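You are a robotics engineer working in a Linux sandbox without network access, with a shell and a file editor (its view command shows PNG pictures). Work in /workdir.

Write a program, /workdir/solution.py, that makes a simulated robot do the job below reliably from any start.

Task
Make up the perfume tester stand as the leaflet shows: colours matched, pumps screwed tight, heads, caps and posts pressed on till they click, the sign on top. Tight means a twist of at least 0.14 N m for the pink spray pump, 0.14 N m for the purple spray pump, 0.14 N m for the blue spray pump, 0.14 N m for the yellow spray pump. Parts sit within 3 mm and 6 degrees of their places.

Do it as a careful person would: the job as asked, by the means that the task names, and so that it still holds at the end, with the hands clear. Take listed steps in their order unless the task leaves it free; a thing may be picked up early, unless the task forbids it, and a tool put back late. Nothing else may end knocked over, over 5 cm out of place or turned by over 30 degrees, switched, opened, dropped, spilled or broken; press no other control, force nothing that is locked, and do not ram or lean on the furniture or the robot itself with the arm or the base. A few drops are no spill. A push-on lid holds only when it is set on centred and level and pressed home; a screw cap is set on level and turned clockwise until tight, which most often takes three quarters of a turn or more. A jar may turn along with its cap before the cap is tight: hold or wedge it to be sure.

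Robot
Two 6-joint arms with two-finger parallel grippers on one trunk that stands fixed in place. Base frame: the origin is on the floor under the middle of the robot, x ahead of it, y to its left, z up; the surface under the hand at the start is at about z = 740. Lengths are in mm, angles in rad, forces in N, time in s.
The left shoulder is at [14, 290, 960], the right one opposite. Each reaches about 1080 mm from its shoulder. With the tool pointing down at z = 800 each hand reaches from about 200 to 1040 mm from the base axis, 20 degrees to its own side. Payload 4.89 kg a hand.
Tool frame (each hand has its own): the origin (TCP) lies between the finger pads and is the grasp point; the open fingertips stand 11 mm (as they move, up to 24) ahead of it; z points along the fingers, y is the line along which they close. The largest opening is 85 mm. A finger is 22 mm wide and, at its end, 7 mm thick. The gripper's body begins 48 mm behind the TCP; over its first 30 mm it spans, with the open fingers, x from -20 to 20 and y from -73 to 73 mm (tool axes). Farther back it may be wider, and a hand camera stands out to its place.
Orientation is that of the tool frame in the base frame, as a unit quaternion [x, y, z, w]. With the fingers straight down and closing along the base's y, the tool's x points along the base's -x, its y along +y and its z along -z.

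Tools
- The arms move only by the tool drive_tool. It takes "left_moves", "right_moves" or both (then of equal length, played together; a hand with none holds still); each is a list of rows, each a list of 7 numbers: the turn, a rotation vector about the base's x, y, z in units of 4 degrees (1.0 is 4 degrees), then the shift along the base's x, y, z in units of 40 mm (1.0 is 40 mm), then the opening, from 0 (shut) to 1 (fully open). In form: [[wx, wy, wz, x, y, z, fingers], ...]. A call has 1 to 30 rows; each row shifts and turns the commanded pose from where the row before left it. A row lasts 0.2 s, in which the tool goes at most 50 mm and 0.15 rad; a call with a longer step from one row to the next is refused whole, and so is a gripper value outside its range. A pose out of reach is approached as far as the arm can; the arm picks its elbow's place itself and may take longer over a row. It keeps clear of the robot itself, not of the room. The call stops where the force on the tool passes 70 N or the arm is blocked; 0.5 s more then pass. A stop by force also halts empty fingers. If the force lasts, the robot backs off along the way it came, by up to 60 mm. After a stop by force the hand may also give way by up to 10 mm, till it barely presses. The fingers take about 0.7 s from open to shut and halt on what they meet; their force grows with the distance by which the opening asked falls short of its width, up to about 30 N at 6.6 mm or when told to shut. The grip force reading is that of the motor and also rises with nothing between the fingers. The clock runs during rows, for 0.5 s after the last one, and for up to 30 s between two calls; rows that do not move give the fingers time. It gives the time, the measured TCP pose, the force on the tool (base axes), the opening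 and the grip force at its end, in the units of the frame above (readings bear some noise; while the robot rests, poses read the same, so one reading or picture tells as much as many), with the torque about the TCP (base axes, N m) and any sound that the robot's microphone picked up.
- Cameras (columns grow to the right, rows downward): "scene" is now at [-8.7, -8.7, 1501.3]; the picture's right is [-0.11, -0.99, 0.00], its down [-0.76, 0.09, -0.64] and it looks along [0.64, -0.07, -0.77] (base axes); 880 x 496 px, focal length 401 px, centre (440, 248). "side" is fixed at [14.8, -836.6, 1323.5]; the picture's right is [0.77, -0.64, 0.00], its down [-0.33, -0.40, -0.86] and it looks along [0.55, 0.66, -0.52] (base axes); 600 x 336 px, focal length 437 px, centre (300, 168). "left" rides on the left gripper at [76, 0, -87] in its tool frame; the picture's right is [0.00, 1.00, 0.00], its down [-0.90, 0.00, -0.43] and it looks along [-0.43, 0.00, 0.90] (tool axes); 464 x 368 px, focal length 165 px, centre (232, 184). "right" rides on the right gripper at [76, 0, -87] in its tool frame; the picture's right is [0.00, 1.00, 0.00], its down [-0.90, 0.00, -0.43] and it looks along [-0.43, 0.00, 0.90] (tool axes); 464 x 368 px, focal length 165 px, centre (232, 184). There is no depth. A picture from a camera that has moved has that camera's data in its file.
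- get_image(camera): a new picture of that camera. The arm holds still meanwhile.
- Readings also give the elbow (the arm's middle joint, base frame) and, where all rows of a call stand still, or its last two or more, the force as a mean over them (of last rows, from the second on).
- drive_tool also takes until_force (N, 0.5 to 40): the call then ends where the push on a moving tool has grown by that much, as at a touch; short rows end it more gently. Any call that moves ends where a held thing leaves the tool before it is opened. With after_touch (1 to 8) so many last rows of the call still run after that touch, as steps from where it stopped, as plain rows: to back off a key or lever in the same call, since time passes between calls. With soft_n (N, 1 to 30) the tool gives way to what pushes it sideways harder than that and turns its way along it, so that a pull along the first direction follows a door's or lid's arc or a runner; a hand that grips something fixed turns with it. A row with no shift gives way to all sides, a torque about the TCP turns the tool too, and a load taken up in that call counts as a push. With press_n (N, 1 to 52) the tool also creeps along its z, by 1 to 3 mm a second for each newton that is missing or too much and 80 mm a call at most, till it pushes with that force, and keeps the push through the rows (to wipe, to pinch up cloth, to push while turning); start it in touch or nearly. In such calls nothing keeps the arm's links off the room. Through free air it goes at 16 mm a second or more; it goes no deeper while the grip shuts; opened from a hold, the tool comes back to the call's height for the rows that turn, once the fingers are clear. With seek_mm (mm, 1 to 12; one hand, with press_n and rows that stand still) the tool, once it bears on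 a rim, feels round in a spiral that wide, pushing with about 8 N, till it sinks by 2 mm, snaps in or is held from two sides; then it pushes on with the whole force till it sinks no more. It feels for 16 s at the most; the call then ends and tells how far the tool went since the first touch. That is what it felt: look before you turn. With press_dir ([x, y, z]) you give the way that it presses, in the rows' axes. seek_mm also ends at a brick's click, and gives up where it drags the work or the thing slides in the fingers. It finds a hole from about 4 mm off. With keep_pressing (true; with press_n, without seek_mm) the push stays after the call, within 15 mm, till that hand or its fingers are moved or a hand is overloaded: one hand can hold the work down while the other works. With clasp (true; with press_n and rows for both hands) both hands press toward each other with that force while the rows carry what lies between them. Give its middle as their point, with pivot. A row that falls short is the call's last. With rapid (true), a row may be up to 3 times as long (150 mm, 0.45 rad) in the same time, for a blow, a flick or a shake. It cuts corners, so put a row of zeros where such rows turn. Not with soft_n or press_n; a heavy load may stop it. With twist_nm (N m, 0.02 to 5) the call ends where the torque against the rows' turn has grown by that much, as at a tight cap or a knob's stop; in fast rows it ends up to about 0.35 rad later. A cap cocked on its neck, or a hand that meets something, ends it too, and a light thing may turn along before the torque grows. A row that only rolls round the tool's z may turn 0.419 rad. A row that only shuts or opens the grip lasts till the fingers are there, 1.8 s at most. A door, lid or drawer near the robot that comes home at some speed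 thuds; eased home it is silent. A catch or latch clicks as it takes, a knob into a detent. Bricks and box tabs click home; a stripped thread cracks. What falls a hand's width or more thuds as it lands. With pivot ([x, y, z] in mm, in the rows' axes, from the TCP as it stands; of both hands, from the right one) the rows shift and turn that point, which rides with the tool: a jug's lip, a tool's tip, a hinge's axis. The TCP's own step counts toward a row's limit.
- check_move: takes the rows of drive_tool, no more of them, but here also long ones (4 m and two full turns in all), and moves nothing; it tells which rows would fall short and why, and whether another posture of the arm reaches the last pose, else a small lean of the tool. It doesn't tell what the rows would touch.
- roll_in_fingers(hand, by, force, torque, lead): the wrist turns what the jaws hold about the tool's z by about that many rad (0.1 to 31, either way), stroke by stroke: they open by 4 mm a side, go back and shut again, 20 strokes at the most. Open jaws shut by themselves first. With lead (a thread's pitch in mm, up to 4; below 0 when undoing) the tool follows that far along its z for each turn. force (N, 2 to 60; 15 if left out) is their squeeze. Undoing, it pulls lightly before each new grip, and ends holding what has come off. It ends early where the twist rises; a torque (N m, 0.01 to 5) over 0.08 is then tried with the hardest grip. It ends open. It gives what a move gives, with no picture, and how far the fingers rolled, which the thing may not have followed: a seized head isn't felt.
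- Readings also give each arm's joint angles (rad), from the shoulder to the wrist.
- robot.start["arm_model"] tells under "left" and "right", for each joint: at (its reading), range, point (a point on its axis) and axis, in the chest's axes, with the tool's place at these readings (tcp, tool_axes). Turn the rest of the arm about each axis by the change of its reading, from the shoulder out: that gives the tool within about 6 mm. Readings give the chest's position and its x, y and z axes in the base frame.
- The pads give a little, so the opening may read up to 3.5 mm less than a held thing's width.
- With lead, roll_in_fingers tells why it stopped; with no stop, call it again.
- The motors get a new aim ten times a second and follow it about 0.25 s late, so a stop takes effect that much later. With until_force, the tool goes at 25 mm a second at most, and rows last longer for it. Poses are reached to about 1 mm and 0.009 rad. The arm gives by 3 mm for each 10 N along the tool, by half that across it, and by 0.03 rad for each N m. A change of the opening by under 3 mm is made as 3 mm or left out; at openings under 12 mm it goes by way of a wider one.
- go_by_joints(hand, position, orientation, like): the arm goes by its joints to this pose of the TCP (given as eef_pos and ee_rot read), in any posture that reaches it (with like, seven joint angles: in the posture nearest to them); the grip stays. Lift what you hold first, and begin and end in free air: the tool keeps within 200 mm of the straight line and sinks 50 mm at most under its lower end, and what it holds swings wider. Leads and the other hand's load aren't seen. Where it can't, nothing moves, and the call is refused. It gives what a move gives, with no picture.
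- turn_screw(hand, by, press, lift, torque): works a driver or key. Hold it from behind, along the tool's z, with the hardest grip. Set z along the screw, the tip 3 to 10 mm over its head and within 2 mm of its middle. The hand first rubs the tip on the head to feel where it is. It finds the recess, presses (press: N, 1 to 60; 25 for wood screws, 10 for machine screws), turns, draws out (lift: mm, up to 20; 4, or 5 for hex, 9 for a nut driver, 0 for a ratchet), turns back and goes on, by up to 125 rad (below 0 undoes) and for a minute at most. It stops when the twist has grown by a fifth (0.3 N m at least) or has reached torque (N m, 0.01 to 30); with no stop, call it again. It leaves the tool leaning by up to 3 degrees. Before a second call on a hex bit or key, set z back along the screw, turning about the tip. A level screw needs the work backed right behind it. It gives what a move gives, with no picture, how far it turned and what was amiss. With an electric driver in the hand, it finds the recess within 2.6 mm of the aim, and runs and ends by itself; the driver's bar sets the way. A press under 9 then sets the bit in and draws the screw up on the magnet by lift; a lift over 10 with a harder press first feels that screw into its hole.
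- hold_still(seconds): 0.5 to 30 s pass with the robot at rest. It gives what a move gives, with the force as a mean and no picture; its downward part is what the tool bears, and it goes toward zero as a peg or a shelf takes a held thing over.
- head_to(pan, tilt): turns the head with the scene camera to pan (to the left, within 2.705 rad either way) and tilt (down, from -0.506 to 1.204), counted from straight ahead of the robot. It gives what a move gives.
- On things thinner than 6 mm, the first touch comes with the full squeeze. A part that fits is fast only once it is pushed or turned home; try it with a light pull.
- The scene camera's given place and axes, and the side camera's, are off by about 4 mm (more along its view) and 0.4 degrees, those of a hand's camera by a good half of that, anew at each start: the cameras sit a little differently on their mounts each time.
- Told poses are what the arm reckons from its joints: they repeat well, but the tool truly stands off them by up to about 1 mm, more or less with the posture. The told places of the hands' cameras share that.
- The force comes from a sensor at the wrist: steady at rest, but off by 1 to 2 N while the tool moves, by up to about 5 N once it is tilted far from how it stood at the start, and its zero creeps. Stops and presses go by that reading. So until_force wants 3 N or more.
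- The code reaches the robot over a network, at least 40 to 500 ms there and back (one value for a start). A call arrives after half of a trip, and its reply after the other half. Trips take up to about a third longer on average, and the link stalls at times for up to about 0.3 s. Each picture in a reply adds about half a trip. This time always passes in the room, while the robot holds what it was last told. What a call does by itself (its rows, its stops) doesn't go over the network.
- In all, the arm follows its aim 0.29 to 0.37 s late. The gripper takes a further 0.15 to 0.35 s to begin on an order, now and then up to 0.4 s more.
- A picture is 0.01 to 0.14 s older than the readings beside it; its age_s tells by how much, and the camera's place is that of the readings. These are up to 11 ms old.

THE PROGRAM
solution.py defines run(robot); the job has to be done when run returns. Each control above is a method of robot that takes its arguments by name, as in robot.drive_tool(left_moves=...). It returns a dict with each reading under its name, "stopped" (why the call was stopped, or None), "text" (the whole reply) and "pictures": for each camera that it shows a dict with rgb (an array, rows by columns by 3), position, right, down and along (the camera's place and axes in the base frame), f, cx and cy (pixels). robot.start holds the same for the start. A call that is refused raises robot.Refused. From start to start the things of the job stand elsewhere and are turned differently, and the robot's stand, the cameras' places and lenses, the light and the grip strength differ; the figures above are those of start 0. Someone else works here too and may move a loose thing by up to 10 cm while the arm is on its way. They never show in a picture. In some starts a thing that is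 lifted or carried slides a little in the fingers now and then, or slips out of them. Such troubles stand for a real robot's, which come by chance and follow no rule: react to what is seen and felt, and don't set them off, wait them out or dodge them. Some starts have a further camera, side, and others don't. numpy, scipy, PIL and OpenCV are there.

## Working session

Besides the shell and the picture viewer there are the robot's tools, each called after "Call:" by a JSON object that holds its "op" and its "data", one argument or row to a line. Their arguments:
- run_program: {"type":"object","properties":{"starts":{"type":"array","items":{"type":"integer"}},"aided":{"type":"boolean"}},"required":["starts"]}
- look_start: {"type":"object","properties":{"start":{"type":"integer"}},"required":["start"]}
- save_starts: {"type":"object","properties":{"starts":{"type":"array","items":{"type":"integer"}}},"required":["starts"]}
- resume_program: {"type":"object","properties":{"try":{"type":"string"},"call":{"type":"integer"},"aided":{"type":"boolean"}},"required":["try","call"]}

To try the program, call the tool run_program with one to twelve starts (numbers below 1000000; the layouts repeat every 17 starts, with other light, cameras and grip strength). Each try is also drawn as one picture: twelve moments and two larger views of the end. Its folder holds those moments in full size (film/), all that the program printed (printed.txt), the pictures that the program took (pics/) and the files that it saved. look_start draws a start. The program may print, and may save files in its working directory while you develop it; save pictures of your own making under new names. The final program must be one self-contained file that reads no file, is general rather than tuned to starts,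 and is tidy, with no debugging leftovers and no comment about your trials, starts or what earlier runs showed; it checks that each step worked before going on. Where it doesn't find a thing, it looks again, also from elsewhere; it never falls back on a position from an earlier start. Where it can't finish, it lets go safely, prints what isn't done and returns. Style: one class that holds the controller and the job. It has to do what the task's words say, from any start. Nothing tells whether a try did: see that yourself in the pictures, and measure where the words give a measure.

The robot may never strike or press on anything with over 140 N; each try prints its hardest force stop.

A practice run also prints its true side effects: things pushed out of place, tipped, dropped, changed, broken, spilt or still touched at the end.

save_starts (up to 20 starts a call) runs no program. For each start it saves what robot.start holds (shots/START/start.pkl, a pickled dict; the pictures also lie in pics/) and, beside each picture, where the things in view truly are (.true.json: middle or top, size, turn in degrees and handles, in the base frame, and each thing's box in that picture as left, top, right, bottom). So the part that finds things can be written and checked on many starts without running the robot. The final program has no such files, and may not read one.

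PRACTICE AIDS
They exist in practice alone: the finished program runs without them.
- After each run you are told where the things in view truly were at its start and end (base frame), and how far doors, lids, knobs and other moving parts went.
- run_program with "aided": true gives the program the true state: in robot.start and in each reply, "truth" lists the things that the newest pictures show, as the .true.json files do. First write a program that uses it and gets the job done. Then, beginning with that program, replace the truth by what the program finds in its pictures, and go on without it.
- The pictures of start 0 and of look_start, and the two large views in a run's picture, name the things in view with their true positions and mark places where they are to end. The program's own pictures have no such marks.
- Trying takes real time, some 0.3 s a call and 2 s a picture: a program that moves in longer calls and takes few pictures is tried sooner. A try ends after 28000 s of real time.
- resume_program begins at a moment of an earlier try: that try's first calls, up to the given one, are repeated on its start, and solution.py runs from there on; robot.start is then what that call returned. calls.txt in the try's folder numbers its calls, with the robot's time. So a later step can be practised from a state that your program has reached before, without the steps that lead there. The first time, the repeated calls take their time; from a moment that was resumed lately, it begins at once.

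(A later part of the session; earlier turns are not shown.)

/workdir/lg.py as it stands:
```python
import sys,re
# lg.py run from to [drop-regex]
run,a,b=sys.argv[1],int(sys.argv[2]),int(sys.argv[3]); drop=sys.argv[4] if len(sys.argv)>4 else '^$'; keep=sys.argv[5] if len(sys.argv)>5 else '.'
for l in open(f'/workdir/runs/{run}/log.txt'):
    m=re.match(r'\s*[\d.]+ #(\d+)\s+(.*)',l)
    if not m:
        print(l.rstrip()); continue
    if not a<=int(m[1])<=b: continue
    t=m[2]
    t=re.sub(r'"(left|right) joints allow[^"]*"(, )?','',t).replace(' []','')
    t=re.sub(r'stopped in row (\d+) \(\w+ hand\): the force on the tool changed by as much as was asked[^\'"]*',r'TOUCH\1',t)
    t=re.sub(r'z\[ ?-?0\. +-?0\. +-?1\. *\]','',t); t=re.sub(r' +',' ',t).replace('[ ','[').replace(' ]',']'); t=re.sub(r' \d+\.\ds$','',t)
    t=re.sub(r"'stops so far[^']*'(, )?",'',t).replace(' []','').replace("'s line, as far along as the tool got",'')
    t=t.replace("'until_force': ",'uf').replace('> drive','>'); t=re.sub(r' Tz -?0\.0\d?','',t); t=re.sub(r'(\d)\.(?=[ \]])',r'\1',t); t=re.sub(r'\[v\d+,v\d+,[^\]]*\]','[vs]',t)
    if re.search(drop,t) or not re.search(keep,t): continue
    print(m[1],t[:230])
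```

Call:
{"op": "run_program", "data": {
  "starts": [212,213,214,215,216,217,218,219,220,221,222,223]
}}

```text
start 212: the program ran to its end; ended at 1544 s after 633 calls; force stops 0; side effects: none; picture: runs/027_start212/film.png
truly, at the start (base frame, mm): tester stand middle [644.0, 31.0, 755.0], turned -100.0 degrees; pink perfume bottle middle [664.0, 306.0, 782.0], turned 148.0 degrees; purple perfume bottle middle [593.0, 287.0, 782.0], turned 65.0 degrees; blue perfume bottle middle [506.0, 30.0, 782.0], turned -22.0 degrees; yellow perfume bottle middle [737.0, 240.0, 782.0], turned -108.0 degrees; scent sign middle [852.0, 176.0, 765.0], turned -97.0 degrees; pink spray pump middle [598.0, -219.0, 755.0], turned 135.0 degrees; pink spray head middle [518.0, -192.0, 748.0], turned -141.0 degrees; pink dust cap middle [668.0, -308.0, 756.0], turned 37.0 degrees; purple spray pump middle [863.0, -153.0, 755.0], turned 171.0 degrees; purple spray head middle [501.0, -102.0, 748.0], turned 51.0 degrees; purple dust cap middle [943.0, -367.0, 756.0], turned -178.0 degrees; blue spray pump middle [581.0, -404.0, 755.0], turned -15.0 degrees; blue spray head middle [856.0, -256.0, 748.0], turned -40.0 degrees; blue dust cap middle [780.0, 70.0, 756.0], turned -6.0 degrees; yellow spray pump middle [509.0, -280.0, 755.0], turned -38.0 degrees
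truly, at the end (base frame, mm): tester stand middle [645.0, 31.0, 755.0], turned -100.0 degrees; pink perfume bottle middle [638.0, 139.0, 790.0], turned 80.0 degrees; purple perfume bottle middle [626.0, 70.0, 790.0], turned 170.0 degrees; blue perfume bottle middle [615.0, 0.0, 790.0], turned -9.0 degrees; yellow perfume bottle middle [603.0, -68.0, 790.0], turned 171.0 degrees; scent sign middle [692.0, 24.0, 910.0], turned -100.0 degrees; pink spray pump middle [638.0, 139.0, 809.0], turned -175.0 degrees; pink spray head middle [638.0, 139.0, 856.0], turned 95.0 degrees; pink dust cap middle [638.0, 139.0, 855.0], turned 27.0 degrees; purple spray pump middle [626.0, 70.0, 809.0], turned 149.0 degrees; purple spray head middle [626.0, 70.0, 856.0], turned -57.0 degrees; purple dust cap middle [626.0, 70.0, 855.0], turned 98.0 degrees; blue spray pump middle [615.0, 0.0, 809.0], turned 171.0 degrees; blue spray head middle [615.0, 0.0, 856.0], turned 41.0 degrees; blue dust cap middle [615.0, 0.0, 855.0], turned 4.0 degrees; yellow spray pump middle [603.0, -68.0, 809.0], turned -125.0 degrees
The stand is made up.

start 213: the program ran to its end; ended at 1404 s after 427 calls; force stops 0; side effects: none; picture: runs/027_start213/film.png
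truly, at the start (base frame, mm): tester stand middle [473.0, -118.0, 755.0], turned -101.0 degrees; pink perfume bottle middle [429.0, 175.0, 782.0], turned -84.0 degrees; purple perfume bottle middle [460.0, 239.0, 782.0], turned -146.0 degrees; blue perfume bottle middle [552.0, 181.0, 782.0], turned 16.0 degrees; yellow perfume bottle middle [685.0, 83.0, 782.0], turned 6.0 degrees; scent sign middle [653.0, -83.0, 765.0], turned -72.0 degrees; pink spray pump middle [501.0, -479.0, 755.0], turned 118.0 degrees; pink spray head middle [413.0, -427.0, 748.0], turned -130.0 degrees; pink dust cap middle [478.0, -374.0, 756.0], turned -115.0 degrees; purple spray pump middle [704.0, -433.0, 755.0], turned 88.0 degrees; purple spray head middle [437.0, -480.0, 748.0], turned 0.0 degrees; purple dust cap middle [535.0, -314.0, 756.0], turned -161.0 degrees; blue spray pump middle [712.0, -294.0, 755.0], turned -37.0 degrees; blue spray head middle [440.0, -591.0, 748.0], turned 104.0 degrees; blue dust cap middle [347.0, -438.0, 756.0], turned -62.0 degrees; yellow spray pump middle [690.0, -562.0, 755.0], turned 57.0 degrees
truly, at the end (base frame, mm): tester stand middle [474.0, -118.0, 755.0], turned -101.0 degrees; pink perfume bottle middle [469.0, -10.0, 790.0], turned -99.0 degrees; purple perfume bottle middle [456.0, -79.0, 790.0], turned 81.0 degrees; blue perfume bottle middle [444.0, -147.0, 790.0], turned -101.0 degrees; yellow perfume bottle middle [431.0, -217.0, 790.0], turned 82.0 degrees; scent sign middle [653.0, -83.0, 765.0], turned -72.0 degrees; pink spray pump middle [469.0, -10.0, 809.0], turned -153.0 degrees; pink spray head middle [413.0, -427.0, 748.0], turned -130.0 degrees; pink dust cap middle [478.0, -374.0, 756.0], turned -115.0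 degrees; purple spray pump middle [456.0, -79.0, 809.0], turned -169.0 degrees; purple spray head middle [437.0, -480.0, 748.0], turned 0.0 degrees; purple dust cap middle [535.0, -314.0, 756.0], turned -161.0 degrees; blue spray pump middle [729.0, 125.0, 769.0], turned 28.0 degrees; blue spray head middle [440.0, -591.0, 748.0], turned 104.0 degrees; blue dust cap middle [347.0, -438.0, 756.0], turned -62.0 degrees; yellow spray pump middle [431.0, -217.0, 809.0], turned -83.0 degrees
blue pump: it has moved
blue pump: it doesn't go in
blue pump: it doesn't go in
blue pump: it doesn't go in
blue pump: it doesn't go in
blue pump: it doesn't go in
blue pump: it doesn't go in
blue pump: it has moved
blue pump: it doesn't go in
blue pump: it doesn't go in
blue pump: it doesn't go in
blue pump: it doesn't go in
Not done: blue pump, pink head, purple head, blue head, yellow head, pink cap, purple cap, blue cap, yellow cap, the post, the post, the sign

start 214: the program ran to its end; ended at 1773 s after 636 calls; force stops 0; side effects: none; picture: runs/027_start214/film.png
truly, at the start (base frame, mm): tester stand middle [509.0, -46.0, 755.0], turned 84.0 degrees; pink perfume bottle middle [676.0, 136.0, 782.0], turned 78.0 degrees; purple perfume bottle middle [514.0, 153.0, 782.0], turned 145.0 degrees; blue perfume bottle middle [388.0, -204.0, 782.0], turned -158.0 degrees; yellow perfume bottle middle [516.0, 412.0, 782.0], turned 89.0 degrees; scent sign middle [746.0, -21.0, 765.0], turned -59.0 degrees; pink spray pump middle [561.0, -291.0, 755.0], turned -59.0 degrees; pink spray head middle [528.0, -415.0, 748.0], turned 46.0 degrees; pink dust cap middle [595.0, -455.0, 756.0], turned -13.0 degrees; purple spray pump middle [455.0,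 -346.0, 755.0], turned 114.0 degrees; purple spray head middle [760.0, -196.0, 748.0], turned -75.0 degrees; purple dust cap middle [437.0, -487.0, 756.0], turned -154.0 degrees; blue spray pump middle [756.0, -251.0, 755.0], turned -176.0 degrees; blue spray head middle [867.0, -443.0, 748.0], turned 163.0 degrees; blue dust cap middle [675.0, -202.0, 756.0], turned -10.0 degrees; yellow spray pump middle [575.0, -572.0, 755.0], turned 140.0 degrees
truly, at the end (base frame, mm): tester stand middle [509.0, -46.0, 755.0], turned 84.0 degrees; pink perfume bottle middle [523.0, -153.0, 790.0], turned -95.0 degrees; purple perfume bottle middle [529.0, -83.0, 790.0], turned 176.0 degrees; blue perfume bottle middle [536.0, -13.0, 790.0], turned -4.0 degrees; yellow perfume bottle middle [542.0, 56.0, 790.0], turned -5.0 degrees; scent sign middle [461.0, -41.0, 910.0], turned -95.0 degrees; pink spray pump middle [523.0, -153.0, 809.0], turned -160.0 degrees; pink spray head middle [523.0, -153.0, 856.0], turned -92.0 degrees; pink dust cap middle [523.0, -153.0, 855.0], turned -33.0 degrees; purple spray pump middle [529.0, -83.0, 809.0], turned 176.0 degrees; purple spray head middle [529.0, -83.0, 856.0], turned -10.0 degrees; purple dust cap middle [529.0, -83.0, 855.0], turned -109.0 degrees; blue spray pump middle [536.0, -13.0, 809.0], turned 179.0 degrees; blue dust cap middle [536.0, -13.0, 855.0], turned 148.0 degrees; yellow spray pump middle [542.0, 56.0, 809.0], turned 162.0 degrees; yellow dust cap middle [542.0, 56.0, 855.0], turned -115.0 degrees
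purple pump: it isn't fast yet
The stand is made up.

start 215: the program ran to its end; ended at 1871 s after 726 calls; force stops 0; side effects: none; picture: runs/027_start215/film.png
truly, at the start (base frame, mm): tester stand middle [676.0, -90.0, 755.0], turned 99.0 degrees; pink perfume bottle middle [591.0, 193.0, 782.0], turned -57.0 degrees; purple perfume bottle middle [585.0, 112.0, 782.0], turned -83.0 degrees; blue perfume bottle middle [518.0, 43.0, 782.0], turned 127.0 degrees; yellow perfume bottle middle [828.0, 179.0, 782.0], turned -70.0 degrees; scent sign middle [825.0, -58.0, 765.0], turned -84.0 degrees; pink spray pump middle [908.0, -383.0, 755.0], turned -1.0 degrees; pink spray head middle [533.0, -318.0, 748.0], turned 177.0 degrees; pink dust cap middle [589.0, -531.0, 756.0], turned -69.0 degrees; purple spray pump middle [877.0, -519.0, 755.0], turned -75.0 degrees; purple spray head middle [673.0, -285.0, 748.0], turned -103.0 degrees; purple dust cap middle [500.0, -520.0, 756.0], turned -24.0 degrees; blue spray pump middle [828.0, -256.0, 755.0], turned -153.0 degrees; blue spray head middle [492.0, -449.0, 748.0], turned -87.0 degrees; blue dust cap middle [534.0, -234.0, 756.0], turned 114.0 degrees; yellow spray pump middle [604.0, -435.0, 755.0], turned -92.0 degrees
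truly, at the end (base frame, mm): tester stand middle [676.0, -90.0, 755.0], turned 99.0 degrees; pink perfume bottle middle [716.0, -190.0, 790.0], turned -170.0 degrees; purple perfume bottle middle [705.0, -121.0, 790.0], turned 10.0 degrees; blue perfume bottle middle [695.0, -52.0, 790.0], turned 9.0 degrees; yellow perfume bottle middle [683.0, 17.0, 790.0], turned -81.0 degrees; scent sign middle [628.0, -97.0, 910.0], turned -81.0 degrees; pink spray pump middle [716.0, -190.0, 809.0], turned -163.0 degrees; pink spray head middle [716.0, -190.0, 856.0], turned -133.0 degrees; pink dust cap middle [716.0, -190.0, 855.0], turned -57.0 degrees; purple spray pump middle [705.0, -121.0, 809.0], turned -176.0 degrees; purple dust cap middle [705.0, -121.0, 855.0], turned 29.0 degrees; blue spray pump middle [695.0, -52.0, 809.0], turned 177.0 degrees; blue spray head middle [695.0, -52.0, 856.0], turned 137.0 degrees; blue dust cap middle [695.0, -52.0, 855.0], turned 45.0 degrees; yellow spray pump middle [683.0, 17.0, 809.0], turned -170.0 degrees; yellow spray head middle [683.0, 17.0, 856.0], turned 178.0 degrees
blue bottle: stopped in row 9 (left hand): the held thing left the tool; the commanded pose is now the measured one
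pink bottle: stopped in row 14 (right hand): the held thing left the tool; the commanded pose is now the measured one
blue head: it has moved
The stand is made up.

start 216: the program ran to its end; ended at 1641 s after 643 calls; force stops 0; side effects: none; picture: runs/027_start216/film.png
truly, at the start (base frame, mm): tester stand middle [527.0, -113.0, 755.0], turned -93.0 degrees; pink perfume bottle middle [645.0, 284.0, 782.0], turned 160.0 degrees; purple perfume bottle middle [711.0, 75.0, 782.0], turned 130.0 degrees; blue perfume bottle middle [413.0, 56.0, 782.0], turned -80.0 degrees; yellow perfume bottle middle [584.0, 107.0, 782.0], turned 158.0 degrees; scent sign middle [788.0, -26.0, 765.0], turned -85.0 degrees; pink spray pump middle [672.0, -101.0, 755.0], turned 56.0 degrees; pink spray head middle [409.0, -481.0, 748.0], turned -102.0 degrees; pink dust cap middle [687.0, -252.0, 756.0], turned -57.0 degrees; purple spray pump middle [744.0, -241.0, 755.0], turned 101.0 degrees; purple spray head middle [534.0, -329.0, 748.0], turned -134.0 degrees; purple dust cap middle [529.0, -621.0, 756.0], turned -9.0 degrees; blue spray pump middle [503.0, -430.0, 755.0], turned -119.0 degrees; blue spray head middle [720.0, -622.0, 748.0], turned 56.0 degrees; blue dust cap middle [409.0, -255.0, 756.0], turned -97.0 degrees; yellow spray pump middle [542.0, -556.0, 755.0], turned 171.0 degrees
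truly, at the end (base frame, mm): tester stand middle [527.0, -113.0, 755.0], turned -93.0 degrees; pink perfume bottle middle [508.0, -7.0, 790.0], turned 89.0 degrees; purple perfume bottle middle [504.0, -78.0, 790.0], turned -2.0 degrees; blue perfume bottle middle [501.0, -147.0, 790.0], turned -92.0 degrees; yellow perfume bottle middle [498.0, -217.0, 790.0], turned 88.0 degrees; scent sign middle [574.0, -115.0, 910.0], turned -93.0 degrees; pink spray pump middle [508.0, -7.0, 809.0], turned 168.0 degrees; pink spray head middle [508.0, -7.0, 856.0], turned 29.0 degrees; pink dust cap middle [508.0, -7.0, 855.0], turned -124.0 degrees; purple spray pump middle [504.0, -78.0, 809.0], turned -17.0 degrees; purple spray head middle [504.0, -78.0, 856.0], turned -40.0 degrees; purple dust cap middle [504.0, -78.0, 855.0], turned 93.0 degrees; blue spray pump middle [501.0, -147.0, 809.0], turned -109.0 degrees; blue spray head middle [501.0, -146.0, 856.0], turned -84.0 degrees; blue dust cap middle [501.0, -147.0, 855.0], turned -80.0 degrees; yellow spray pump middle [498.0, -217.0, 809.0], turned -24.0 degrees
purple bottle: stopped in row 9 (right hand): the held thing left the tool; the commanded pose is now the measured one
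purple bottle: it sits askew in the fingers
yellow pump: stopped in row 14 (right hand): the held thing left the tool; the commanded pose is now the measured one
The stand is made up.

start 217: the program ran to its end; ended at 1672 s after 624 calls; force stops 0; side effects: none; picture: runs/027_start217/film.png
truly, at the start (base frame, mm): tester stand middle [435.0, -109.0, 755.0], turned -90.0 degrees; pink perfume bottle middle [564.0, 24.0, 782.0], turned 86.0 degrees; purple perfume bottle middle [402.0, 120.0, 782.0], turned -159.0 degrees; blue perfume bottle middle [683.0, 214.0, 782.0], turned 92.0 degrees; yellow perfume bottle middle [734.0, 300.0, 782.0], turned -41.0 degrees; scent sign middle [723.0, -1.0, 765.0], turned 78.0 degrees; pink spray pump middle [580.0, -109.0, 755.0], turned 107.0 degrees; pink spray head middle [639.0, -163.0, 748.0], turned -57.0 degrees; pink dust cap middle [397.0, -363.0, 756.0], turned -121.0 degrees; purple spray pump middle [863.0, -423.0, 755.0], turned 97.0 degrees; purple spray head middle [838.0, -332.0, 748.0], turned -127.0 degrees; purple dust cap middle [597.0, -299.0, 756.0], turned -87.0 degrees; blue spray pump middle [757.0, -460.0, 755.0], turned -21.0 degrees; blue spray head middle [563.0, -183.0, 748.0], turned 161.0 degrees; blue dust cap middle [501.0, -396.0, 756.0], turned -5.0 degrees; yellow spray pump middle [763.0, -195.0, 755.0], turned -12.0 degrees
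truly, at the end (base frame, mm): tester stand middle [435.0, -109.0, 755.0], turned -90.0 degrees; pink perfume bottle middle [411.0, -4.0, 790.0], turned 90.0 degrees; purple perfume bottle middle [411.0, -73.0, 790.0], turned -180.0 degrees; blue perfume bottle middle [411.0, -144.0, 790.0], turned -89.0 degrees; yellow perfume bottle middle [410.0, -213.0, 790.0], turned 180.0 degrees; scent sign middle [484.0, -109.0, 910.0], turned 90.0 degrees; pink spray pump middle [411.0, -4.0, 809.0], turned -2.0 degrees; pink spray head middle [411.0, -4.0, 856.0], turned -7.0 degrees; pink dust cap middle [411.0, -4.0, 855.0], turned -161.0 degrees; purple spray pump middle [411.0, -73.0, 809.0], turned -10.0 degrees; purple spray head middle [411.0, -73.0, 856.0], turned 154.0 degrees; purple dust cap middle [411.0, -73.0, 855.0], turned 40.0 degrees; blue spray pump middle [411.0, -144.0, 809.0], turned -62.0 degrees; blue spray head middle [411.0, -144.0, 856.0], turned -166.0 degrees; blue dust cap middle [411.0, -144.0, 855.0], turned -90.0 degrees; yellow spray pump middle [410.0, -213.0, 809.0], turned -141.0 degrees
yellow pump: it has moved
The stand is made up.

start 218: the program ran to its end; ended at 1571 s after 619 calls; force stops 0; side effects: none; picture: runs/027_start218/film.png
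truly, at the start (base frame, mm): tester stand middle [615.0, -104.0, 755.0], turned -5.0 degrees; pink perfume bottle middle [592.0, 135.0, 782.0], turned -112.0 degrees; purple perfume bottle middle [624.0, 243.0, 782.0], turned 1.0 degrees; blue perfume bottle middle [790.0, 60.0, 782.0], turned 82.0 degrees; yellow perfume bottle middle [514.0, 33.0, 782.0], turned 140.0 degrees; scent sign middle [850.0, 65.0, 765.0], turned 87.0 degrees; pink spray pump middle [849.0, -238.0, 755.0], turned -82.0 degrees; pink spray head middle [565.0, -228.0, 748.0], turned 12.0 degrees; pink dust cap middle [703.0, -238.0, 756.0], turned 96.0 degrees; purple spray pump middle [794.0, -142.0, 755.0], turned 58.0 degrees; purple spray head middle [678.0, -397.0, 748.0], turned 146.0 degrees; purple dust cap middle [895.0, -455.0, 756.0], turned -119.0 degrees; blue spray pump middle [527.0, -386.0, 755.0], turned -48.0 degrees; blue spray head middle [946.0, -340.0, 748.0], turned 37.0 degrees; blue dust cap middle [651.0, -247.0, 756.0], turned -66.0 degrees; yellow spray pump middle [543.0, -487.0, 755.0], turned 18.0 degrees
truly, at the end (base frame, mm): tester stand middle [615.0, -104.0, 755.0], turned -5.0 degrees; pink perfume bottle middle [508.0, -119.0, 790.0], turned 176.0 degrees; purple perfume bottle middle [579.0, -124.0, 790.0], turned -5.0 degrees; blue perfume bottle middle [649.0, -131.0, 790.0], turned 85.0 degrees; yellow perfume bottle middle [719.0, -137.0, 790.0], turned 175.0 degrees; scent sign middle [619.0, -56.0, 910.0], turned 175.0 degrees; pink spray pump middle [508.0, -119.0, 809.0], turned 179.0 degrees; pink spray head middle [508.0, -119.0, 856.0], turned -93.0 degrees; pink dust cap middle [508.0, -119.0, 855.0], turned 115.0 degrees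; purple spray pump middle [579.0, -124.0, 809.0], turned 86.0 degrees; purple spray head middle [579.0, -124.0, 856.0], turned -127.0 degrees; purple dust cap middle [579.0, -124.0, 855.0], turned -121.0 degrees; blue spray pump middle [649.0, -131.0, 809.0], turned -90.0 degrees; blue spray head middle [649.0, -131.0, 856.0], turned -142.0 degrees; blue dust cap middle [649.0, -131.0, 855.0], turned 58.0 degrees; yellow spray pump middle [719.0, -137.0, 809.0], turned -154.0 degrees
The stand is made up.

start 219: the program ran to its end; ended at 1596 s after 636 calls; force stops 0; side effects: none; picture: runs/027_start219/film.png
truly, at the start (base frame, mm): tester stand middle [537.0, -47.0, 755.0], turned -138.0 degrees; pink perfume bottle middle [496.0, 140.0, 782.0], turned 122.0 degrees; purple perfume bottle middle [569.0, 207.0, 782.0], turned -15.0 degrees; blue perfume bottle middle [405.0, 232.0, 782.0], turned 93.0 degrees; yellow perfume bottle middle [646.0, 404.0, 782.0], turned 141.0 degrees; scent sign middle [751.0, 38.0, 765.0], turned 103.0 degrees; pink spray pump middle [618.0, -313.0, 755.0], turned 115.0 degrees; pink spray head middle [423.0, -284.0, 748.0], turned 137.0 degrees; pink dust cap middle [594.0, -401.0, 756.0], turned -81.0 degrees; purple spray pump middle [498.0, -360.0, 755.0], turned 136.0 degrees; purple spray head middle [411.0, -490.0, 748.0], turned -42.0 degrees; purple dust cap middle [550.0, -474.0, 756.0], turned -2.0 degrees; blue spray pump middle [827.0, -443.0, 755.0], turned -146.0 degrees; blue spray head middle [402.0, -325.0, 748.0], turned -66.0 degrees; blue dust cap middle [517.0, -252.0, 756.0], turned -63.0 degrees; yellow spray pump middle [744.0, -328.0, 755.0], turned 175.0 degrees
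truly, at the end (base frame, mm): tester stand middle [538.0, -47.0, 755.0], turned -138.0 degrees; pink perfume bottle middle [600.0, 40.0, 790.0], turned -138.0 degrees; purple perfume bottle middle [548.0, -7.0, 790.0], turned -48.0 degrees; blue perfume bottle middle [495.0, -53.0, 790.0], turned -48.0 degrees; yellow perfume bottle middle [443.0, -100.0, 790.0], turned -138.0 degrees; scent sign middle [570.0, -84.0, 910.0], turned 42.0 degrees; pink spray pump middle [600.0, 40.0, 809.0], turned 148.0 degrees; pink dust cap middle [600.0, 40.0, 855.0], turned 55.0 degrees; purple spray pump middle [548.0, -7.0, 809.0], turned -42.0 degrees; purple spray head middle [548.0, -7.0, 856.0], turned -59.0 degrees; purple dust cap middle [548.0, -7.0, 855.0], turned 85.0 degrees; blue spray pump middle [495.0, -53.0, 809.0], turned 140.0 degrees; blue spray head middle [495.0, -53.0, 856.0], turned -33.0 degrees; blue dust cap middle [495.0, -53.0, 855.0], turned 15.0 degrees; yellow spray pump middle [443.0, -100.0, 809.0], turned -105.0 degrees; yellow spray head middle [443.0, -100.0, 856.0], turned -71.0 degrees
yellow pump: it has moved
The stand is made up.

start 220: the program ran to its end; ended at 2049 s after 758 calls; force stops 0; side effects: none; picture: runs/027_start220/film.png
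truly, at the start (base frame, mm): tester stand middle [678.0, 11.0, 755.0], turned 176.0 degrees; pink perfume bottle middle [567.0, 391.0, 782.0], turned -90.0 degrees; purple perfume bottle middle [925.0, 137.0, 782.0], turned -112.0 degrees; blue perfume bottle middle [703.0, 500.0, 782.0], turned -144.0 degrees; yellow perfume bottle middle [640.0, 325.0, 782.0], turned -32.0 degrees; scent sign middle [872.0, -26.0, 765.0], turned 92.0 degrees; pink spray pump middle [927.0, -371.0, 755.0], turned 39.0 degrees; pink spray head middle [635.0, -424.0, 748.0], turned 137.0 degrees; pink dust cap middle [840.0, -460.0, 756.0], turned 152.0 degrees; purple spray pump middle [870.0, -252.0, 755.0], turned -77.0 degrees; purple spray head middle [626.0, -306.0, 748.0], turned -134.0 degrees; purple dust cap middle [925.0, -168.0, 756.0], turned -34.0 degrees; blue spray pump middle [666.0, -221.0, 755.0], turned -100.0 degrees; blue spray head middle [835.0, -506.0, 748.0], turned 133.0 degrees; blue dust cap middle [706.0, -316.0, 756.0], turned 84.0 degrees; yellow spray pump middle [594.0, -218.0, 755.0], turned -104.0 degrees
truly, at the end (base frame, mm): tester stand middle [678.0, 11.0, 755.0], turned 176.0 degrees; pink perfume bottle middle [784.0, 28.0, 790.0], turned -94.0 degrees; purple perfume bottle middle [715.0, 32.0, 790.0], turned -94.0 degrees; blue perfume bottle middle [645.0, 38.0, 790.0], turned 176.0 degrees; yellow perfume bottle middle [576.0, 42.0, 790.0], turned -4.0 degrees; scent sign middle [674.0, -36.0, 910.0], turned -4.0 degrees; pink spray pump middle [784.0, 28.0, 809.0], turned -71.0 degrees; pink spray head middle [784.0, 28.0, 856.0], turned -132.0 degrees; pink dust cap middle [784.0, 28.0, 855.0], turned 106.0 degrees; purple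 spray pump middle [715.0, 32.0, 809.0], turned -72.0 degrees; purple spray head middle [715.0, 32.0, 856.0], turned -164.0 degrees; purple dust cap middle [715.0, 32.0, 855.0], turned 67.0 degrees; blue spray pump middle [645.0, 38.0, 809.0], turned -95.0 degrees; blue spray head middle [645.0, 38.0, 856.0], turned -48.0 degrees; blue dust cap middle [645.0, 38.0, 855.0], turned -107.0 degrees; yellow spray pump middle [576.0, 42.0, 809.0], turned -121.0 degrees
purple pump: it has moved
purple head: it sits askew in the fingers
purple head: it sits askew in the fingers
pink head: it sits askew in the fingers
pink head: it sits askew in the fingers
pink cap: stopped in row 9 (right hand): the held thing left the tool; the commanded pose is now the measured one
The stand is made up.

start 221: the program ran to its end; ended at 1784 s after 600 calls; force stops 0; side effects: none; picture: runs/027_start221/film.png
truly, at the start (base frame, mm): tester stand middle [540.0, -130.0, 755.0], turned 104.0 degrees; pink perfume bottle middle [534.0, 92.0, 782.0], turned -8.0 degrees; purple perfume bottle middle [797.0, 362.0, 782.0], turned -41.0 degrees; blue perfume bottle middle [543.0, 329.0, 782.0], turned -146.0 degrees; yellow perfume bottle middle [508.0, 169.0, 782.0], turned 57.0 degrees; scent sign middle [688.0, 145.0, 765.0], turned -179.0 degrees; pink spray pump middle [477.0, -445.0, 755.0], turned 67.0 degrees; pink spray head middle [463.0, -344.0, 748.0], turned 118.0 degrees; pink dust cap middle [786.0, -382.0, 756.0], turned -77.0 degrees; purple spray pump middle [616.0, -464.0, 755.0], turned 93.0 degrees; purple spray head middle [539.0, -323.0, 748.0], turned 175.0 degrees; purple dust cap middle [611.0, -341.0, 756.0], turned 123.0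 degrees; blue spray pump middle [833.0, -88.0, 755.0], turned 109.0 degrees; blue spray head middle [768.0, -435.0, 748.0], turned 115.0 degrees; blue dust cap middle [659.0, -605.0, 756.0], turned 32.0 degrees; yellow spray pump middle [726.0, -185.0, 755.0], turned 59.0 degrees
truly, at the end (base frame, mm): tester stand middle [540.0, -130.0, 755.0], turned 104.0 degrees; pink perfume bottle middle [589.0, -225.0, 790.0], turned 16.0 degrees; purple perfume bottle middle [572.0, -158.0, 790.0], turned -75.0 degrees; blue perfume bottle middle [554.0, -91.0, 790.0], turned -165.0 degrees; yellow perfume bottle middle [536.0, -23.0, 790.0], turned 15.0 degrees; scent sign middle [493.0, -142.0, 910.0], turned 104.0 degrees; pink spray pump middle [589.0, -225.0, 809.0], turned -77.0 degrees; pink dust cap middle [589.0, -225.0, 855.0], turned -64.0 degrees; purple spray pump middle [572.0, -158.0, 809.0], turned -175.0 degrees; purple dust cap middle [572.0, -158.0, 855.0], turned 92.0 degrees; blue spray pump middle [554.0, -91.0, 809.0], turned -176.0 degrees; blue dust cap middle [554.0, -91.0, 855.0], turned 68.0 degrees; yellow spray pump middle [536.0, -23.0, 809.0], turned -157.0 degrees; yellow dust cap middle [536.0, -23.0, 855.0], turned -81.0 degrees; brass post middle [523.0, -258.0, 830.0], turned 105.0 degrees; brass post middle [463.0, -25.0, 830.0], turned -136.0 degrees
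yellow pump: it has moved
The stand is made up.

start 222: the program ran to its end; ended at 1704 s after 669 calls; force stops 0; side effects: none; picture: runs/027_start222/film.png
truly, at the start (base frame, mm): tester stand middle [621.0, 43.0, 755.0], turned -89.0 degrees; pink perfume bottle middle [746.0, 244.0, 782.0], turned -89.0 degrees; purple perfume bottle middle [475.0, 251.0, 782.0], turned -101.0 degrees; blue perfume bottle middle [557.0, 466.0, 782.0], turned 142.0 degrees; yellow perfume bottle middle [680.0, 490.0, 782.0], turned 73.0 degrees; scent sign middle [760.0, 26.0, 765.0], turned 99.0 degrees; pink spray pump middle [481.0, -172.0, 755.0], turned -32.0 degrees; pink spray head middle [650.0, -191.0, 748.0], turned 75.0 degrees; pink dust cap middle [868.0, -293.0, 756.0], turned 19.0 degrees; purple spray pump middle [711.0, -294.0, 793.0], turned 105.0 degrees; purple spray head middle [494.0, 26.0, 748.0], turned 146.0 degrees; purple dust cap middle [470.0, -299.0, 756.0], turned 163.0 degrees; blue spray pump middle [547.0, -483.0, 755.0], turned -9.0 degrees; blue spray head middle [519.0, -52.0, 748.0], turned -45.0 degrees; blue dust cap middle [587.0, -272.0, 756.0], turned 22.0 degrees; yellow spray pump middle [628.0, -353.0, 755.0], turned -79.0 degrees
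truly, at the end (base frame, mm): tester stand middle [621.0, 43.0, 755.0], turned -90.0 degrees; pink perfume bottle middle [595.0, 148.0, 790.0], turned -179.0 degrees; purple perfume bottle middle [597.0, 78.0, 790.0], turned -90.0 degrees; blue perfume bottle middle [596.0, 8.0, 790.0], turned 91.0 degrees; yellow perfume bottle middle [597.0, -62.0, 790.0], turned 1.0 degrees; scent sign middle [668.0, 44.0, 910.0], turned 90.0 degrees; pink spray pump middle [595.0, 148.0, 809.0], turned -163.0 degrees; pink spray head middle [595.0, 148.0, 856.0], turned 15.0 degrees; pink dust cap middle [595.0, 148.0, 855.0], turned -117.0 degrees; purple spray pump middle [597.0, 78.0, 809.0], turned 38.0 degrees; purple spray head middle [597.0, 78.0, 856.0], turned -135.0 degrees; purple dust cap middle [597.0, 78.0, 855.0], turned -165.0 degrees; blue spray pump middle [596.0, 8.0, 809.0], turned -175.0 degrees; blue spray head middle [596.0, 8.0, 856.0], turned -76.0 degrees; blue dust cap middle [596.0, 8.0, 855.0], turned -92.0 degrees; yellow spray pump middle [597.0, -62.0, 809.0], turned -88.0 degrees
pink bottle: stopped in row 6 (left hand): the held thing left the tool; the commanded pose is now the measured one
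yellow pump: it has moved
The stand is made up.

start 223: the program ran to its end; ended at 1706 s after 700 calls; force stops 0; side effects: none; picture: runs/027_start223/film.png
truly, at the start (base frame, mm): tester stand middle [662.0, -50.0, 755.0], turned -90.0 degrees; pink perfume bottle middle [830.0, 130.0, 782.0], turned 81.0 degrees; purple perfume bottle middle [541.0, 197.0, 782.0], turned 79.0 degrees; blue perfume bottle middle [554.0, 118.0, 782.0], turned 37.0 degrees; yellow perfume bottle middle [651.0, 182.0, 782.0], turned 45.0 degrees; scent sign middle [836.0, -51.0, 765.0], turned 127.0 degrees; pink spray pump middle [555.0, -52.0, 754.0], turned -10.0 degrees; pink spray head middle [574.0, -398.0, 748.0], turned -43.0 degrees; pink dust cap middle [542.0, -261.0, 756.0], turned 40.0 degrees; purple spray pump middle [783.0, -225.0, 755.0], turned -45.0 degrees; purple spray head middle [913.0, -276.0, 748.0], turned -179.0 degrees; purple dust cap middle [675.0, -367.0, 756.0], turned -83.0 degrees; blue spray pump middle [539.0, 18.0, 754.0], turned 160.0 degrees; blue spray head middle [608.0, -328.0, 748.0], turned -95.0 degrees; blue dust cap middle [564.0, -489.0, 756.0], turned -98.0 degrees; yellow spray pump middle [676.0, -271.0, 755.0], turned -62.0 degrees
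truly, at the end (base frame, mm): tester stand middle [662.0, -50.0, 755.0], turned -90.0 degrees; pink perfume bottle middle [639.0, 55.0, 790.0], turned 0.0 degrees; purple perfume bottle middle [639.0, -15.0, 790.0], turned -90.0 degrees; blue perfume bottle middle [639.0, -85.0, 790.0], turned -89.0 degrees; yellow perfume bottle middle [639.0, -155.0, 790.0], turned 0.0 degrees; scent sign middle [710.0, -50.0, 910.0], turned -90.0 degrees; pink spray pump middle [639.0, 55.0, 809.0], turned -148.0 degrees; pink spray head middle [639.0, 55.0, 856.0], turned 178.0 degrees; pink dust cap middle [639.0, 55.0, 855.0], turned -115.0 degrees; purple spray pump middle [639.0, -15.0, 809.0], turned 164.0 degrees; purple spray head middle [639.0, -15.0, 856.0], turned -150.0 degrees; purple dust cap middle [639.0, -15.0, 855.0], turned -128.0 degrees; blue spray pump middle [639.0, -85.0, 809.0], turned -172.0 degrees; blue spray head middle [639.0, -85.0, 856.0], turned 40.0 degrees; blue dust cap middle [639.0, -85.0, 855.0], turned -114.0 degrees; yellow spray pump middle [639.0, -155.0, 809.0], turned 145.0 degrees
The stand is made up.
```

```bash
cd /workdir; grep -n "blue pump" runs/027_start213/log.txt | grep -v " measure \| sight_seat \| lower " | cut -c1-230 | head -70
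```

```text
80: 107.0 #49  search blue pump [v1,v2,v3,v4,v5,v6..15] inf -> [[ 720.68 -300.29  754.59]z[ 0.81 -0.59  0.  ]y-36.0,0.78]  0.5s
83: 107.0 #49  search blue pump [v1,v2,v3,v4,v5,v6..15] inf -> [[ 720.63 -300.27  754.59]z[ 0.81 -0.59  0.  ]y-35.9,0.78]  0.5s
332: 512.6 #173 advance blue pump plan(blue pump right cost=7.1 w=29.4 lean=-45 at=[ 744.11 -317.26  767.32]z[-0.57  0.41 -0.71]y-35.9)
333: 512.6 #173  fetch plan(blue pump right cost=7.1 w=29.4 lean=-45 at=[ 744.11 -317.26  767.32]z[-0.57  0.41 -0.71]y-35.9)
336: 525.1 #175    best_fit blue pump [v54] sup 0.73 col 0.77 d[ 1.69 -0.33 -0.  ] r[ 0.    0.   -0.99]
337: 525.1 #175   sight blue pump right -> True  0.2s
341: 530.9 #178    best_fit blue pump [v55] sup 0.03 col -0.86 d[ 0.52  0.77 -0.  ] r[ 0.    0.   -0.57]
342: 530.9 #178    search blue pump [v55] 130 -> [[ 653.24 -262.76  754.59]z[ 0.82 -0.57  0.  ]y-35.0,0.79]  0.1s
343: 530.9 #178   sight blue pump right -> False  0.3s
349: 533.5 #179 advance blue pump plan(blue pump right cost=6.4 w=29.4 lean=-45 at=[ 676.99 -279.37  767.32]z[-0.58  0.41 -0.71]y-35.0)
350: 533.5 #179  fetch plan(blue pump right cost=6.4 w=29.4 lean=-45 at=[ 676.99 -279.37  767.32]z[-0.58  0.41 -0.71]y-35.0)
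353: 539.0 #181    best_fit blue pump [v56] sup 0.50 col 0.78 d[-0.05 -0.77 -0.  ] r[0.   0.   0.86]
354: 539.0 #181   sight blue pump right -> True  0.2s
358: 545.2 #184    best_fit blue pump [v57] sup 0.54 col 0.84 d[ 0.24 -0.64 -0.  ] r[0.   0.   0.29]
359: 545.2 #184   sight blue pump right -> True  0.3s
365: 553.1 #189   best_fit blue pump [v58] sup 0.49 col 0.86 d[-0.43  0.06  0.06] r[0.   0.   0.02]
371: 565.3 #193   best_fit blue pump [v59] sup 0.51 col 0.37 d[0.05 0.13 0.31] r[0.   0.01 0.  ]
377: 567.7 #195   best_fit blue pump [v60] sup 0.54 col 0.31 d[0.01 0.05 0.2 ] r[-0.01  0.01  0.  ]
388: 576.1 #198 advance blue pump None
392: 580.2 #200   best_fit blue pump [v61] sup 0.49 col 0.30 d[-0.01 -0.02  0.09] r[-0.03  0.01 -0.  ]
398: 582.6 #202   best_fit blue pump [v62] sup 0.46 col 0.31 d[-0.02  0.01  0.04] r[-0.03  0.01  0.  ]
409: 591.1 #205 advance blue pump None
414: 611.0 #208   best_fit blue pump [v63] sup 0.55 col 0.88 d[-0.11  0.13  0.14] r[0.01 0.   0.01]
490: 804.5 #250 advance blue pump plan(blue pump right cost=8.5 w=29.4 lean=-45 at=[709.63 165.62 766.92]z[-0.06  0.66 -0.75]y-84.6)
491: 804.5 #250  fetch plan(blue pump right cost=8.5 w=29.4 lean=-45 at=[709.63 165.62 766.92]z[-0.06  0.66 -0.75]y-84.6)
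494: 812.3 #252    best_fit blue pump [v71] sup 0.53 col 0.70 d[-1.22  1.22 -0.  ] r[0.   0.   3.11]
495: 812.3 #252   sight blue pump right -> True  0.2s
499: 818.5 #255    best_fit blue pump [v72] sup 0.52 col 0.86 d[ 0.12 -1.25 -0.  ] r[0.   0.   0.02]
500: 818.5 #255   sight blue pump right -> True  0.2s
506: 826.4 #260   best_fit blue pump [v73] sup 0.51 col 0.87 d[-0.14 -0.37  0.06] r[0.   0.   0.02]
512: 841.2 #264   best_fit blue pump [v74] sup 0.51 col 0.39 d[0.03 0.15 0.16] r[ 0.02  0.   -0.  ]
518: 843.5 #266   best_fit blue pump [v75] sup 0.49 col 0.39 d[-0.    0.04  0.15] r[0.03 0.   0.  ]
529: 852.1 #269 advance blue pump None
533: 856.2 #271   best_fit blue pump [v76] sup 0.48 col 0.40 d[-0.02  0.05  0.13] r[0.04 0.   0.  ]
539: 858.7 #273   best_fit blue pump [v77] sup 0.50 col 0.39 d[-0.04  0.04  0.17] r[0.05 0.01 0.  ]
550: 867.0 #276 advance blue pump None
555: 884.0 #279   best_fit blue pump [v78] sup 0.50 col 0.88 d[-0.13  0.21  0.13] r[-0.   -0.   -0.02]
562: 895.2 #284 advance blue pump plan(blue pump right cost=10.4 w=29.4 lean=-45 at=[726.78   2.22 766.92]z[-0.2   0.63 -0.75]y-72.7)
563: 895.2 #284  fetch plan(blue pump right cost=10.4 w=29.4 lean=-45 at=[726.78   2.22 766.92]z[-0.2   0.63 -0.75]y-72.7)
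566: 900.0 #286    best_fit blue pump [v79] sup 0.53 col 0.75 d[ 2.31  2.62 -0.  ] r[ 0.    0.   -1.72]
567: 900.0 #286   sight blue pump right -> True  0.2s
571: 906.2 #289    best_fit blue pump [v80] sup 0.51 col 0.85 d[ 0.46 -1.47 -0.  ] r[ 0.    0.   -0.06]
572: 906.2 #289   sight blue pump right -> True  0.2s
578: 913.9 #294   best_fit blue pump [v81] sup 0.45 col 0.87 d[ 0.05 -0.21  0.07] r[ 0.   -0.   -0.02]
584: 926.3 #298   best_fit blue pump [v82] sup 0.51 col 0.40 d[0.   0.06 0.28] r[-0.    0.01 -0.  ]
590: 928.8 #300   best_fit blue pump [v83] sup 0.47 col 0.40 d[-0.02  0.04  0.1 ] r[-0.02  0.01  0.  ]
601: 937.2 #303 advance blue pump None
605: 941.3 #305   best_fit blue pump [v84] sup 0.46 col 0.34 d[-0.03  0.02  0.01] r[-0.03  0.01  0.  ]
611: 943.7 #307   best_fit blue pump [v85] sup 0.46 col 0.34 d[-0.03  0.04 -0.01] r[-0.02  0.01  0.  ]
622: 952.3 #310 advance blue pump None
627: 967.7 #313   best_fit blue pump [v86] sup 0.48 col 0.88 d[-0.15  0.08  0.11] r[-0.   -0.   -0.01]
703:1158.2 #354 advance blue pump plan(blue pump right cost=18.6 w=29.4 lean=-45 at=[722.02  -1.09 766.92]z[-0.23  0.62 -0.75]y-69.5)
704:1158.2 #354  fetch plan(blue pump right cost=18.6 w=29.4 lean=-45 at=[722.02  -1.09 766.92]z[-0.23  0.62 -0.75]y-69.5)
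707:1167.5 #356    best_fit blue pump [v94] sup 0.52 col 0.79 d[18.69  1.5  -0.  ] r[  0.     0.   -28.24]
708:1167.5 #356   sight blue pump right -> False  0.2s
714:1170.2 #357 advance blue pump plan(blue pump right cost=19.3 w=29.4 lean=-45 at=[727.04  -1.12 766.92]z[ 0.09  0.66 -0.75]y-97.7)
715:1170.2 #357  fetch plan(blue pump right cost=19.3 w=29.4 lean=-45 at=[727.04  -1.12 766.92]z[ 0.09  0.66 -0.75]y-97.7)
718:1175.4 #359    best_fit blue pump [v95] sup 0.52 col 0.71 d[ 1.54  2.52 -0.  ] r[ 0.   0.  -4.3]
719:1175.4 #359   sight blue pump right -> True  0.2s
723:1181.7 #362    best_fit blue pump [v96] sup 0.56 col 0.84 d[ 0.09 -1.75 -0.  ] r[ 0.   -0.   -1.11]
724:1181.7 #362   sight blue pump right -> True  0.2s
730:1189.4 #367   best_fit blue pump [v97] sup 0.54 col 0.87 d[-0.26 -0.44  0.03] r[ 0.   -0.    0.03]
736:1202.0 #371   best_fit blue pump [v98] sup 0.46 col 0.39 d[0.03 0.06 0.18] r[0.   0.01 0.  ]
742:1204.4 #373   best_fit blue pump [v99] sup 0.47 col 0.37 d[0.01 0.13 0.09] r[0.03 0.   0.  ]
753:1212.9 #376 advance blue pump None
757:1216.7 #378   best_fit blue pump [v100] sup 0.49 col 0.37 d[-0.    0.06  0.23] r[0.   0.01 0.  ]
763:1219.1 #380   best_fit blue pump [v101] sup 0.49 col 0.32 d[-0.01  0.14  0.1 ] r[ 0.02  0.01 -0.  ]
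774:1227.4 #383 advance blue pump None
779:1269.6 #386   best_fit blue pump [v102] sup 0.43 col 0.82 d[-0.38 -0.31  0.09] r[-0.    0.01 -0.15]
786:1280.9 #391 advance blue pump plan(blue pump right cost=26.4 w=29.4 lean=-45 at=[ 734.59 -339.31  769.04]z[ 0.39 -0.54 -0.75]y125.8)
```

```bash
cd /workdir && python - <<'E'
import cv2,numpy as np
ims=[cv2.imread(f'runs/027_start213/v/{n:03d}.jpg') for n in (55,56,57,59)]
ims=[cv2.resize(i,None,fx=.8,fy=.8,interpolation=cv2.INTER_AREA) for i in ims]
cv2.imwrite('view/a.png',np.vstack([np.hstack(ims[:2]),np.hstack(ims[2:])]))
E
python lg.py 027_start213 193 198 'measure'
```

```text
193 look 59
193 best_fit blue pump [v59] sup 0.51 col 0.37 d[0.05 0.13 0.31] r[0 0.01 0]
193 best_fit the stand [v59] sup 0.94 col 0.64 d[-0.42 0.07 -0] r[0 -0 0.07]
193 below blue bottle sup 0.93
193 sight_seat blue pump [0.26 -0.14 0]
194 > r 2 [431.1, -146.1, 928.9] F [-0.2, -0.8, 1.0] Tz 0.13 w 28.7 32.9
195 look 60
195 best_fit blue pump [v60] sup 0.54 col 0.31 d[0.01 0.05 0.2] r[-0.01 0.01 0]
195 best_fit the stand [v60] sup 0.81 col 0.62 d[0.13 -0.05 0] r[0 0 -0.01]
195 below blue bottle sup 0.91
195 sight_seat blue pump [0.32 -0.32 0]
196 > r 3 {uf4} [432.4, -145.2, 925.0] F [-0.5, -1.4, 1.1] Tz 0.21 w 28.7 32.8
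197 > r 16 {uf4} [432.7, -145.0, 868.8] F [-0.7, -1.0, 1.5] Tz 0.16 w 28.7 33.1 ["TOUCH16"]
197 lower right [444.34 -148.22 820]y-10.8 -> 19.83
197 !! insert RuntimeError("it doesn't go in")
197 !! advance RuntimeError("it doesn't go in")
197 recover 
198 > r 3 [432.7, -145.0, 868.8] F [-0.3, -1.1, 1.1] Tz 0.16 w 28.7 32.6
198 advance blue pump None
198 insert right [444.02 -147.89 820]y-10.8
```

View /workdir/view/a.png

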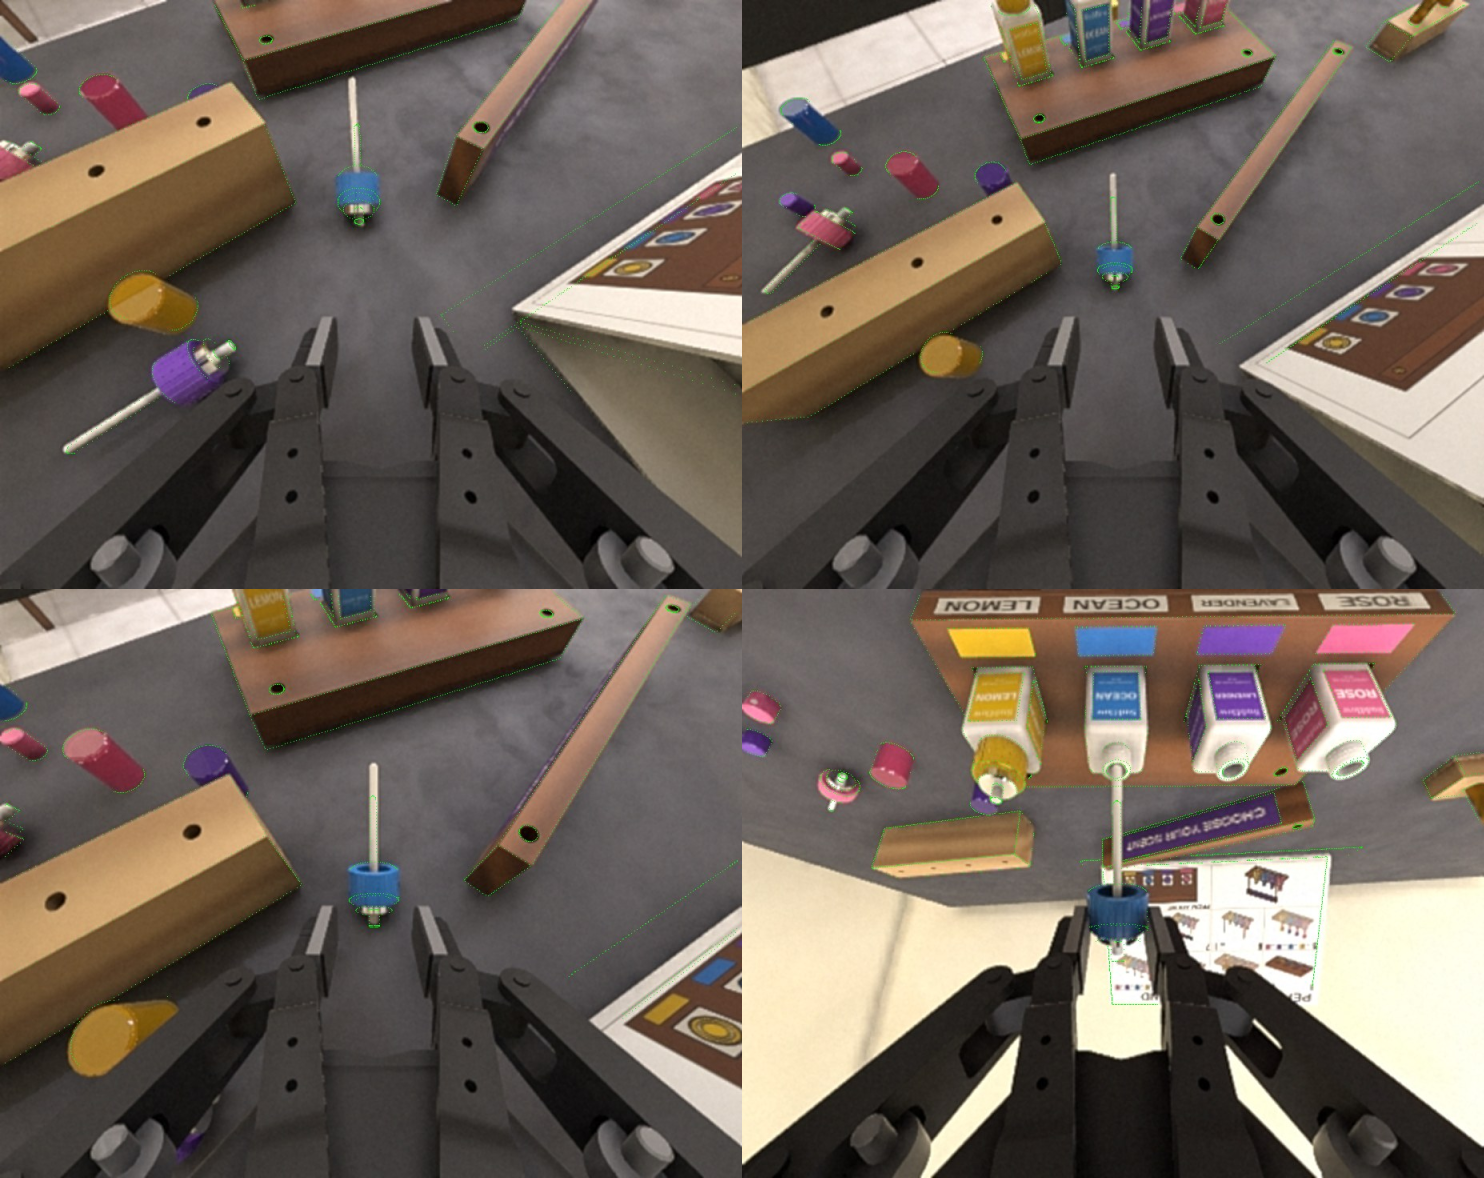

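```bash
cd /workdir && for r in 027_start220 027_start216 026_start210; do echo $r; grep -n -B2 "!! insert.*askew" runs/$r/log.txt | grep -v "^--\|!!" | cut -c1-200; done; grep -n "advance purple head\|advance pink head" runs/027_start220/log.txt | cut -c1-200
```

```text
027_start220
658-1199.0 #358   look 93
659-1199.0 #358   best_fit purple head [v93] sup 0.19 col -0.51 d[  0.01  -0.   -36.26] r[ 0. -0. -0.]
667-1203.0 #361   look 94
668-1203.0 #361   best_fit purple head [v94] sup 0.32 col -0.54 d[ -0.02  -0.06 -36.78] r[-0.02  0.01  0.  ]
813-1370.9 #439   look 111
814-1370.9 #439   best_fit pink head [v111] sup 0.29 col -0.51 d[ -0.08  -0.01 -36.63] r[-0.01  0.03  0.  ]
822-1376.7 #442   look 112
823-1376.7 #442   best_fit pink head [v112] sup 0.25 col -0.87 d[-0.07  0.02 -0.08] r[0. 0. 0.]
027_start216
207- 236.7 #109   look 38
208- 236.7 #109   best_fit purple bottle [v38] sup 0.80 col 0.19 d[  0.36  -0.05 -25.22] r[ 0.02 -0.06  0.04]
026_start210
158- 191.9 #82   look 29
159- 191.9 #82   best_fit blue bottle [v29] sup 0.53 col 0.10 d[ -0.16   0.1  -16.86] r[ 0.01  0.03 -0.  ]
633:1162.4 #343 advance purple head plan(purple head right cost=3.7 w=15.8 lean=-0 at=[ 627.18 -306.02  767.35]z[-0. -0. -1.]y-98.0)
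664:1201.0 #359 advance purple head None
673:1204.8 #362 advance purple head None
789:1335.4 #424 advance pink head plan(pink head right cost=4.1 w=15.8 lean=-0 at=[ 635.63 -423.81  767.35]z[-0. -0. -1.]y-102.2)
819:1372.9 #440 advance pink head None
828:1378.6 #443 advance pink head None
840:1417.8 #451 advance purple head plan(purple head right cost=6.2 w=15.8 lean=-0 at=[ 606.55 -155.39  767.35]z[ 0.  0. -1.]y40.4)
897:1471.2 #481 advance pink head plan(pink head left cost=8.6 w=15.8 lean=-0 at=[625.48 172.8  767.35]z[ 0. -0. -1.]y-54.0)
```

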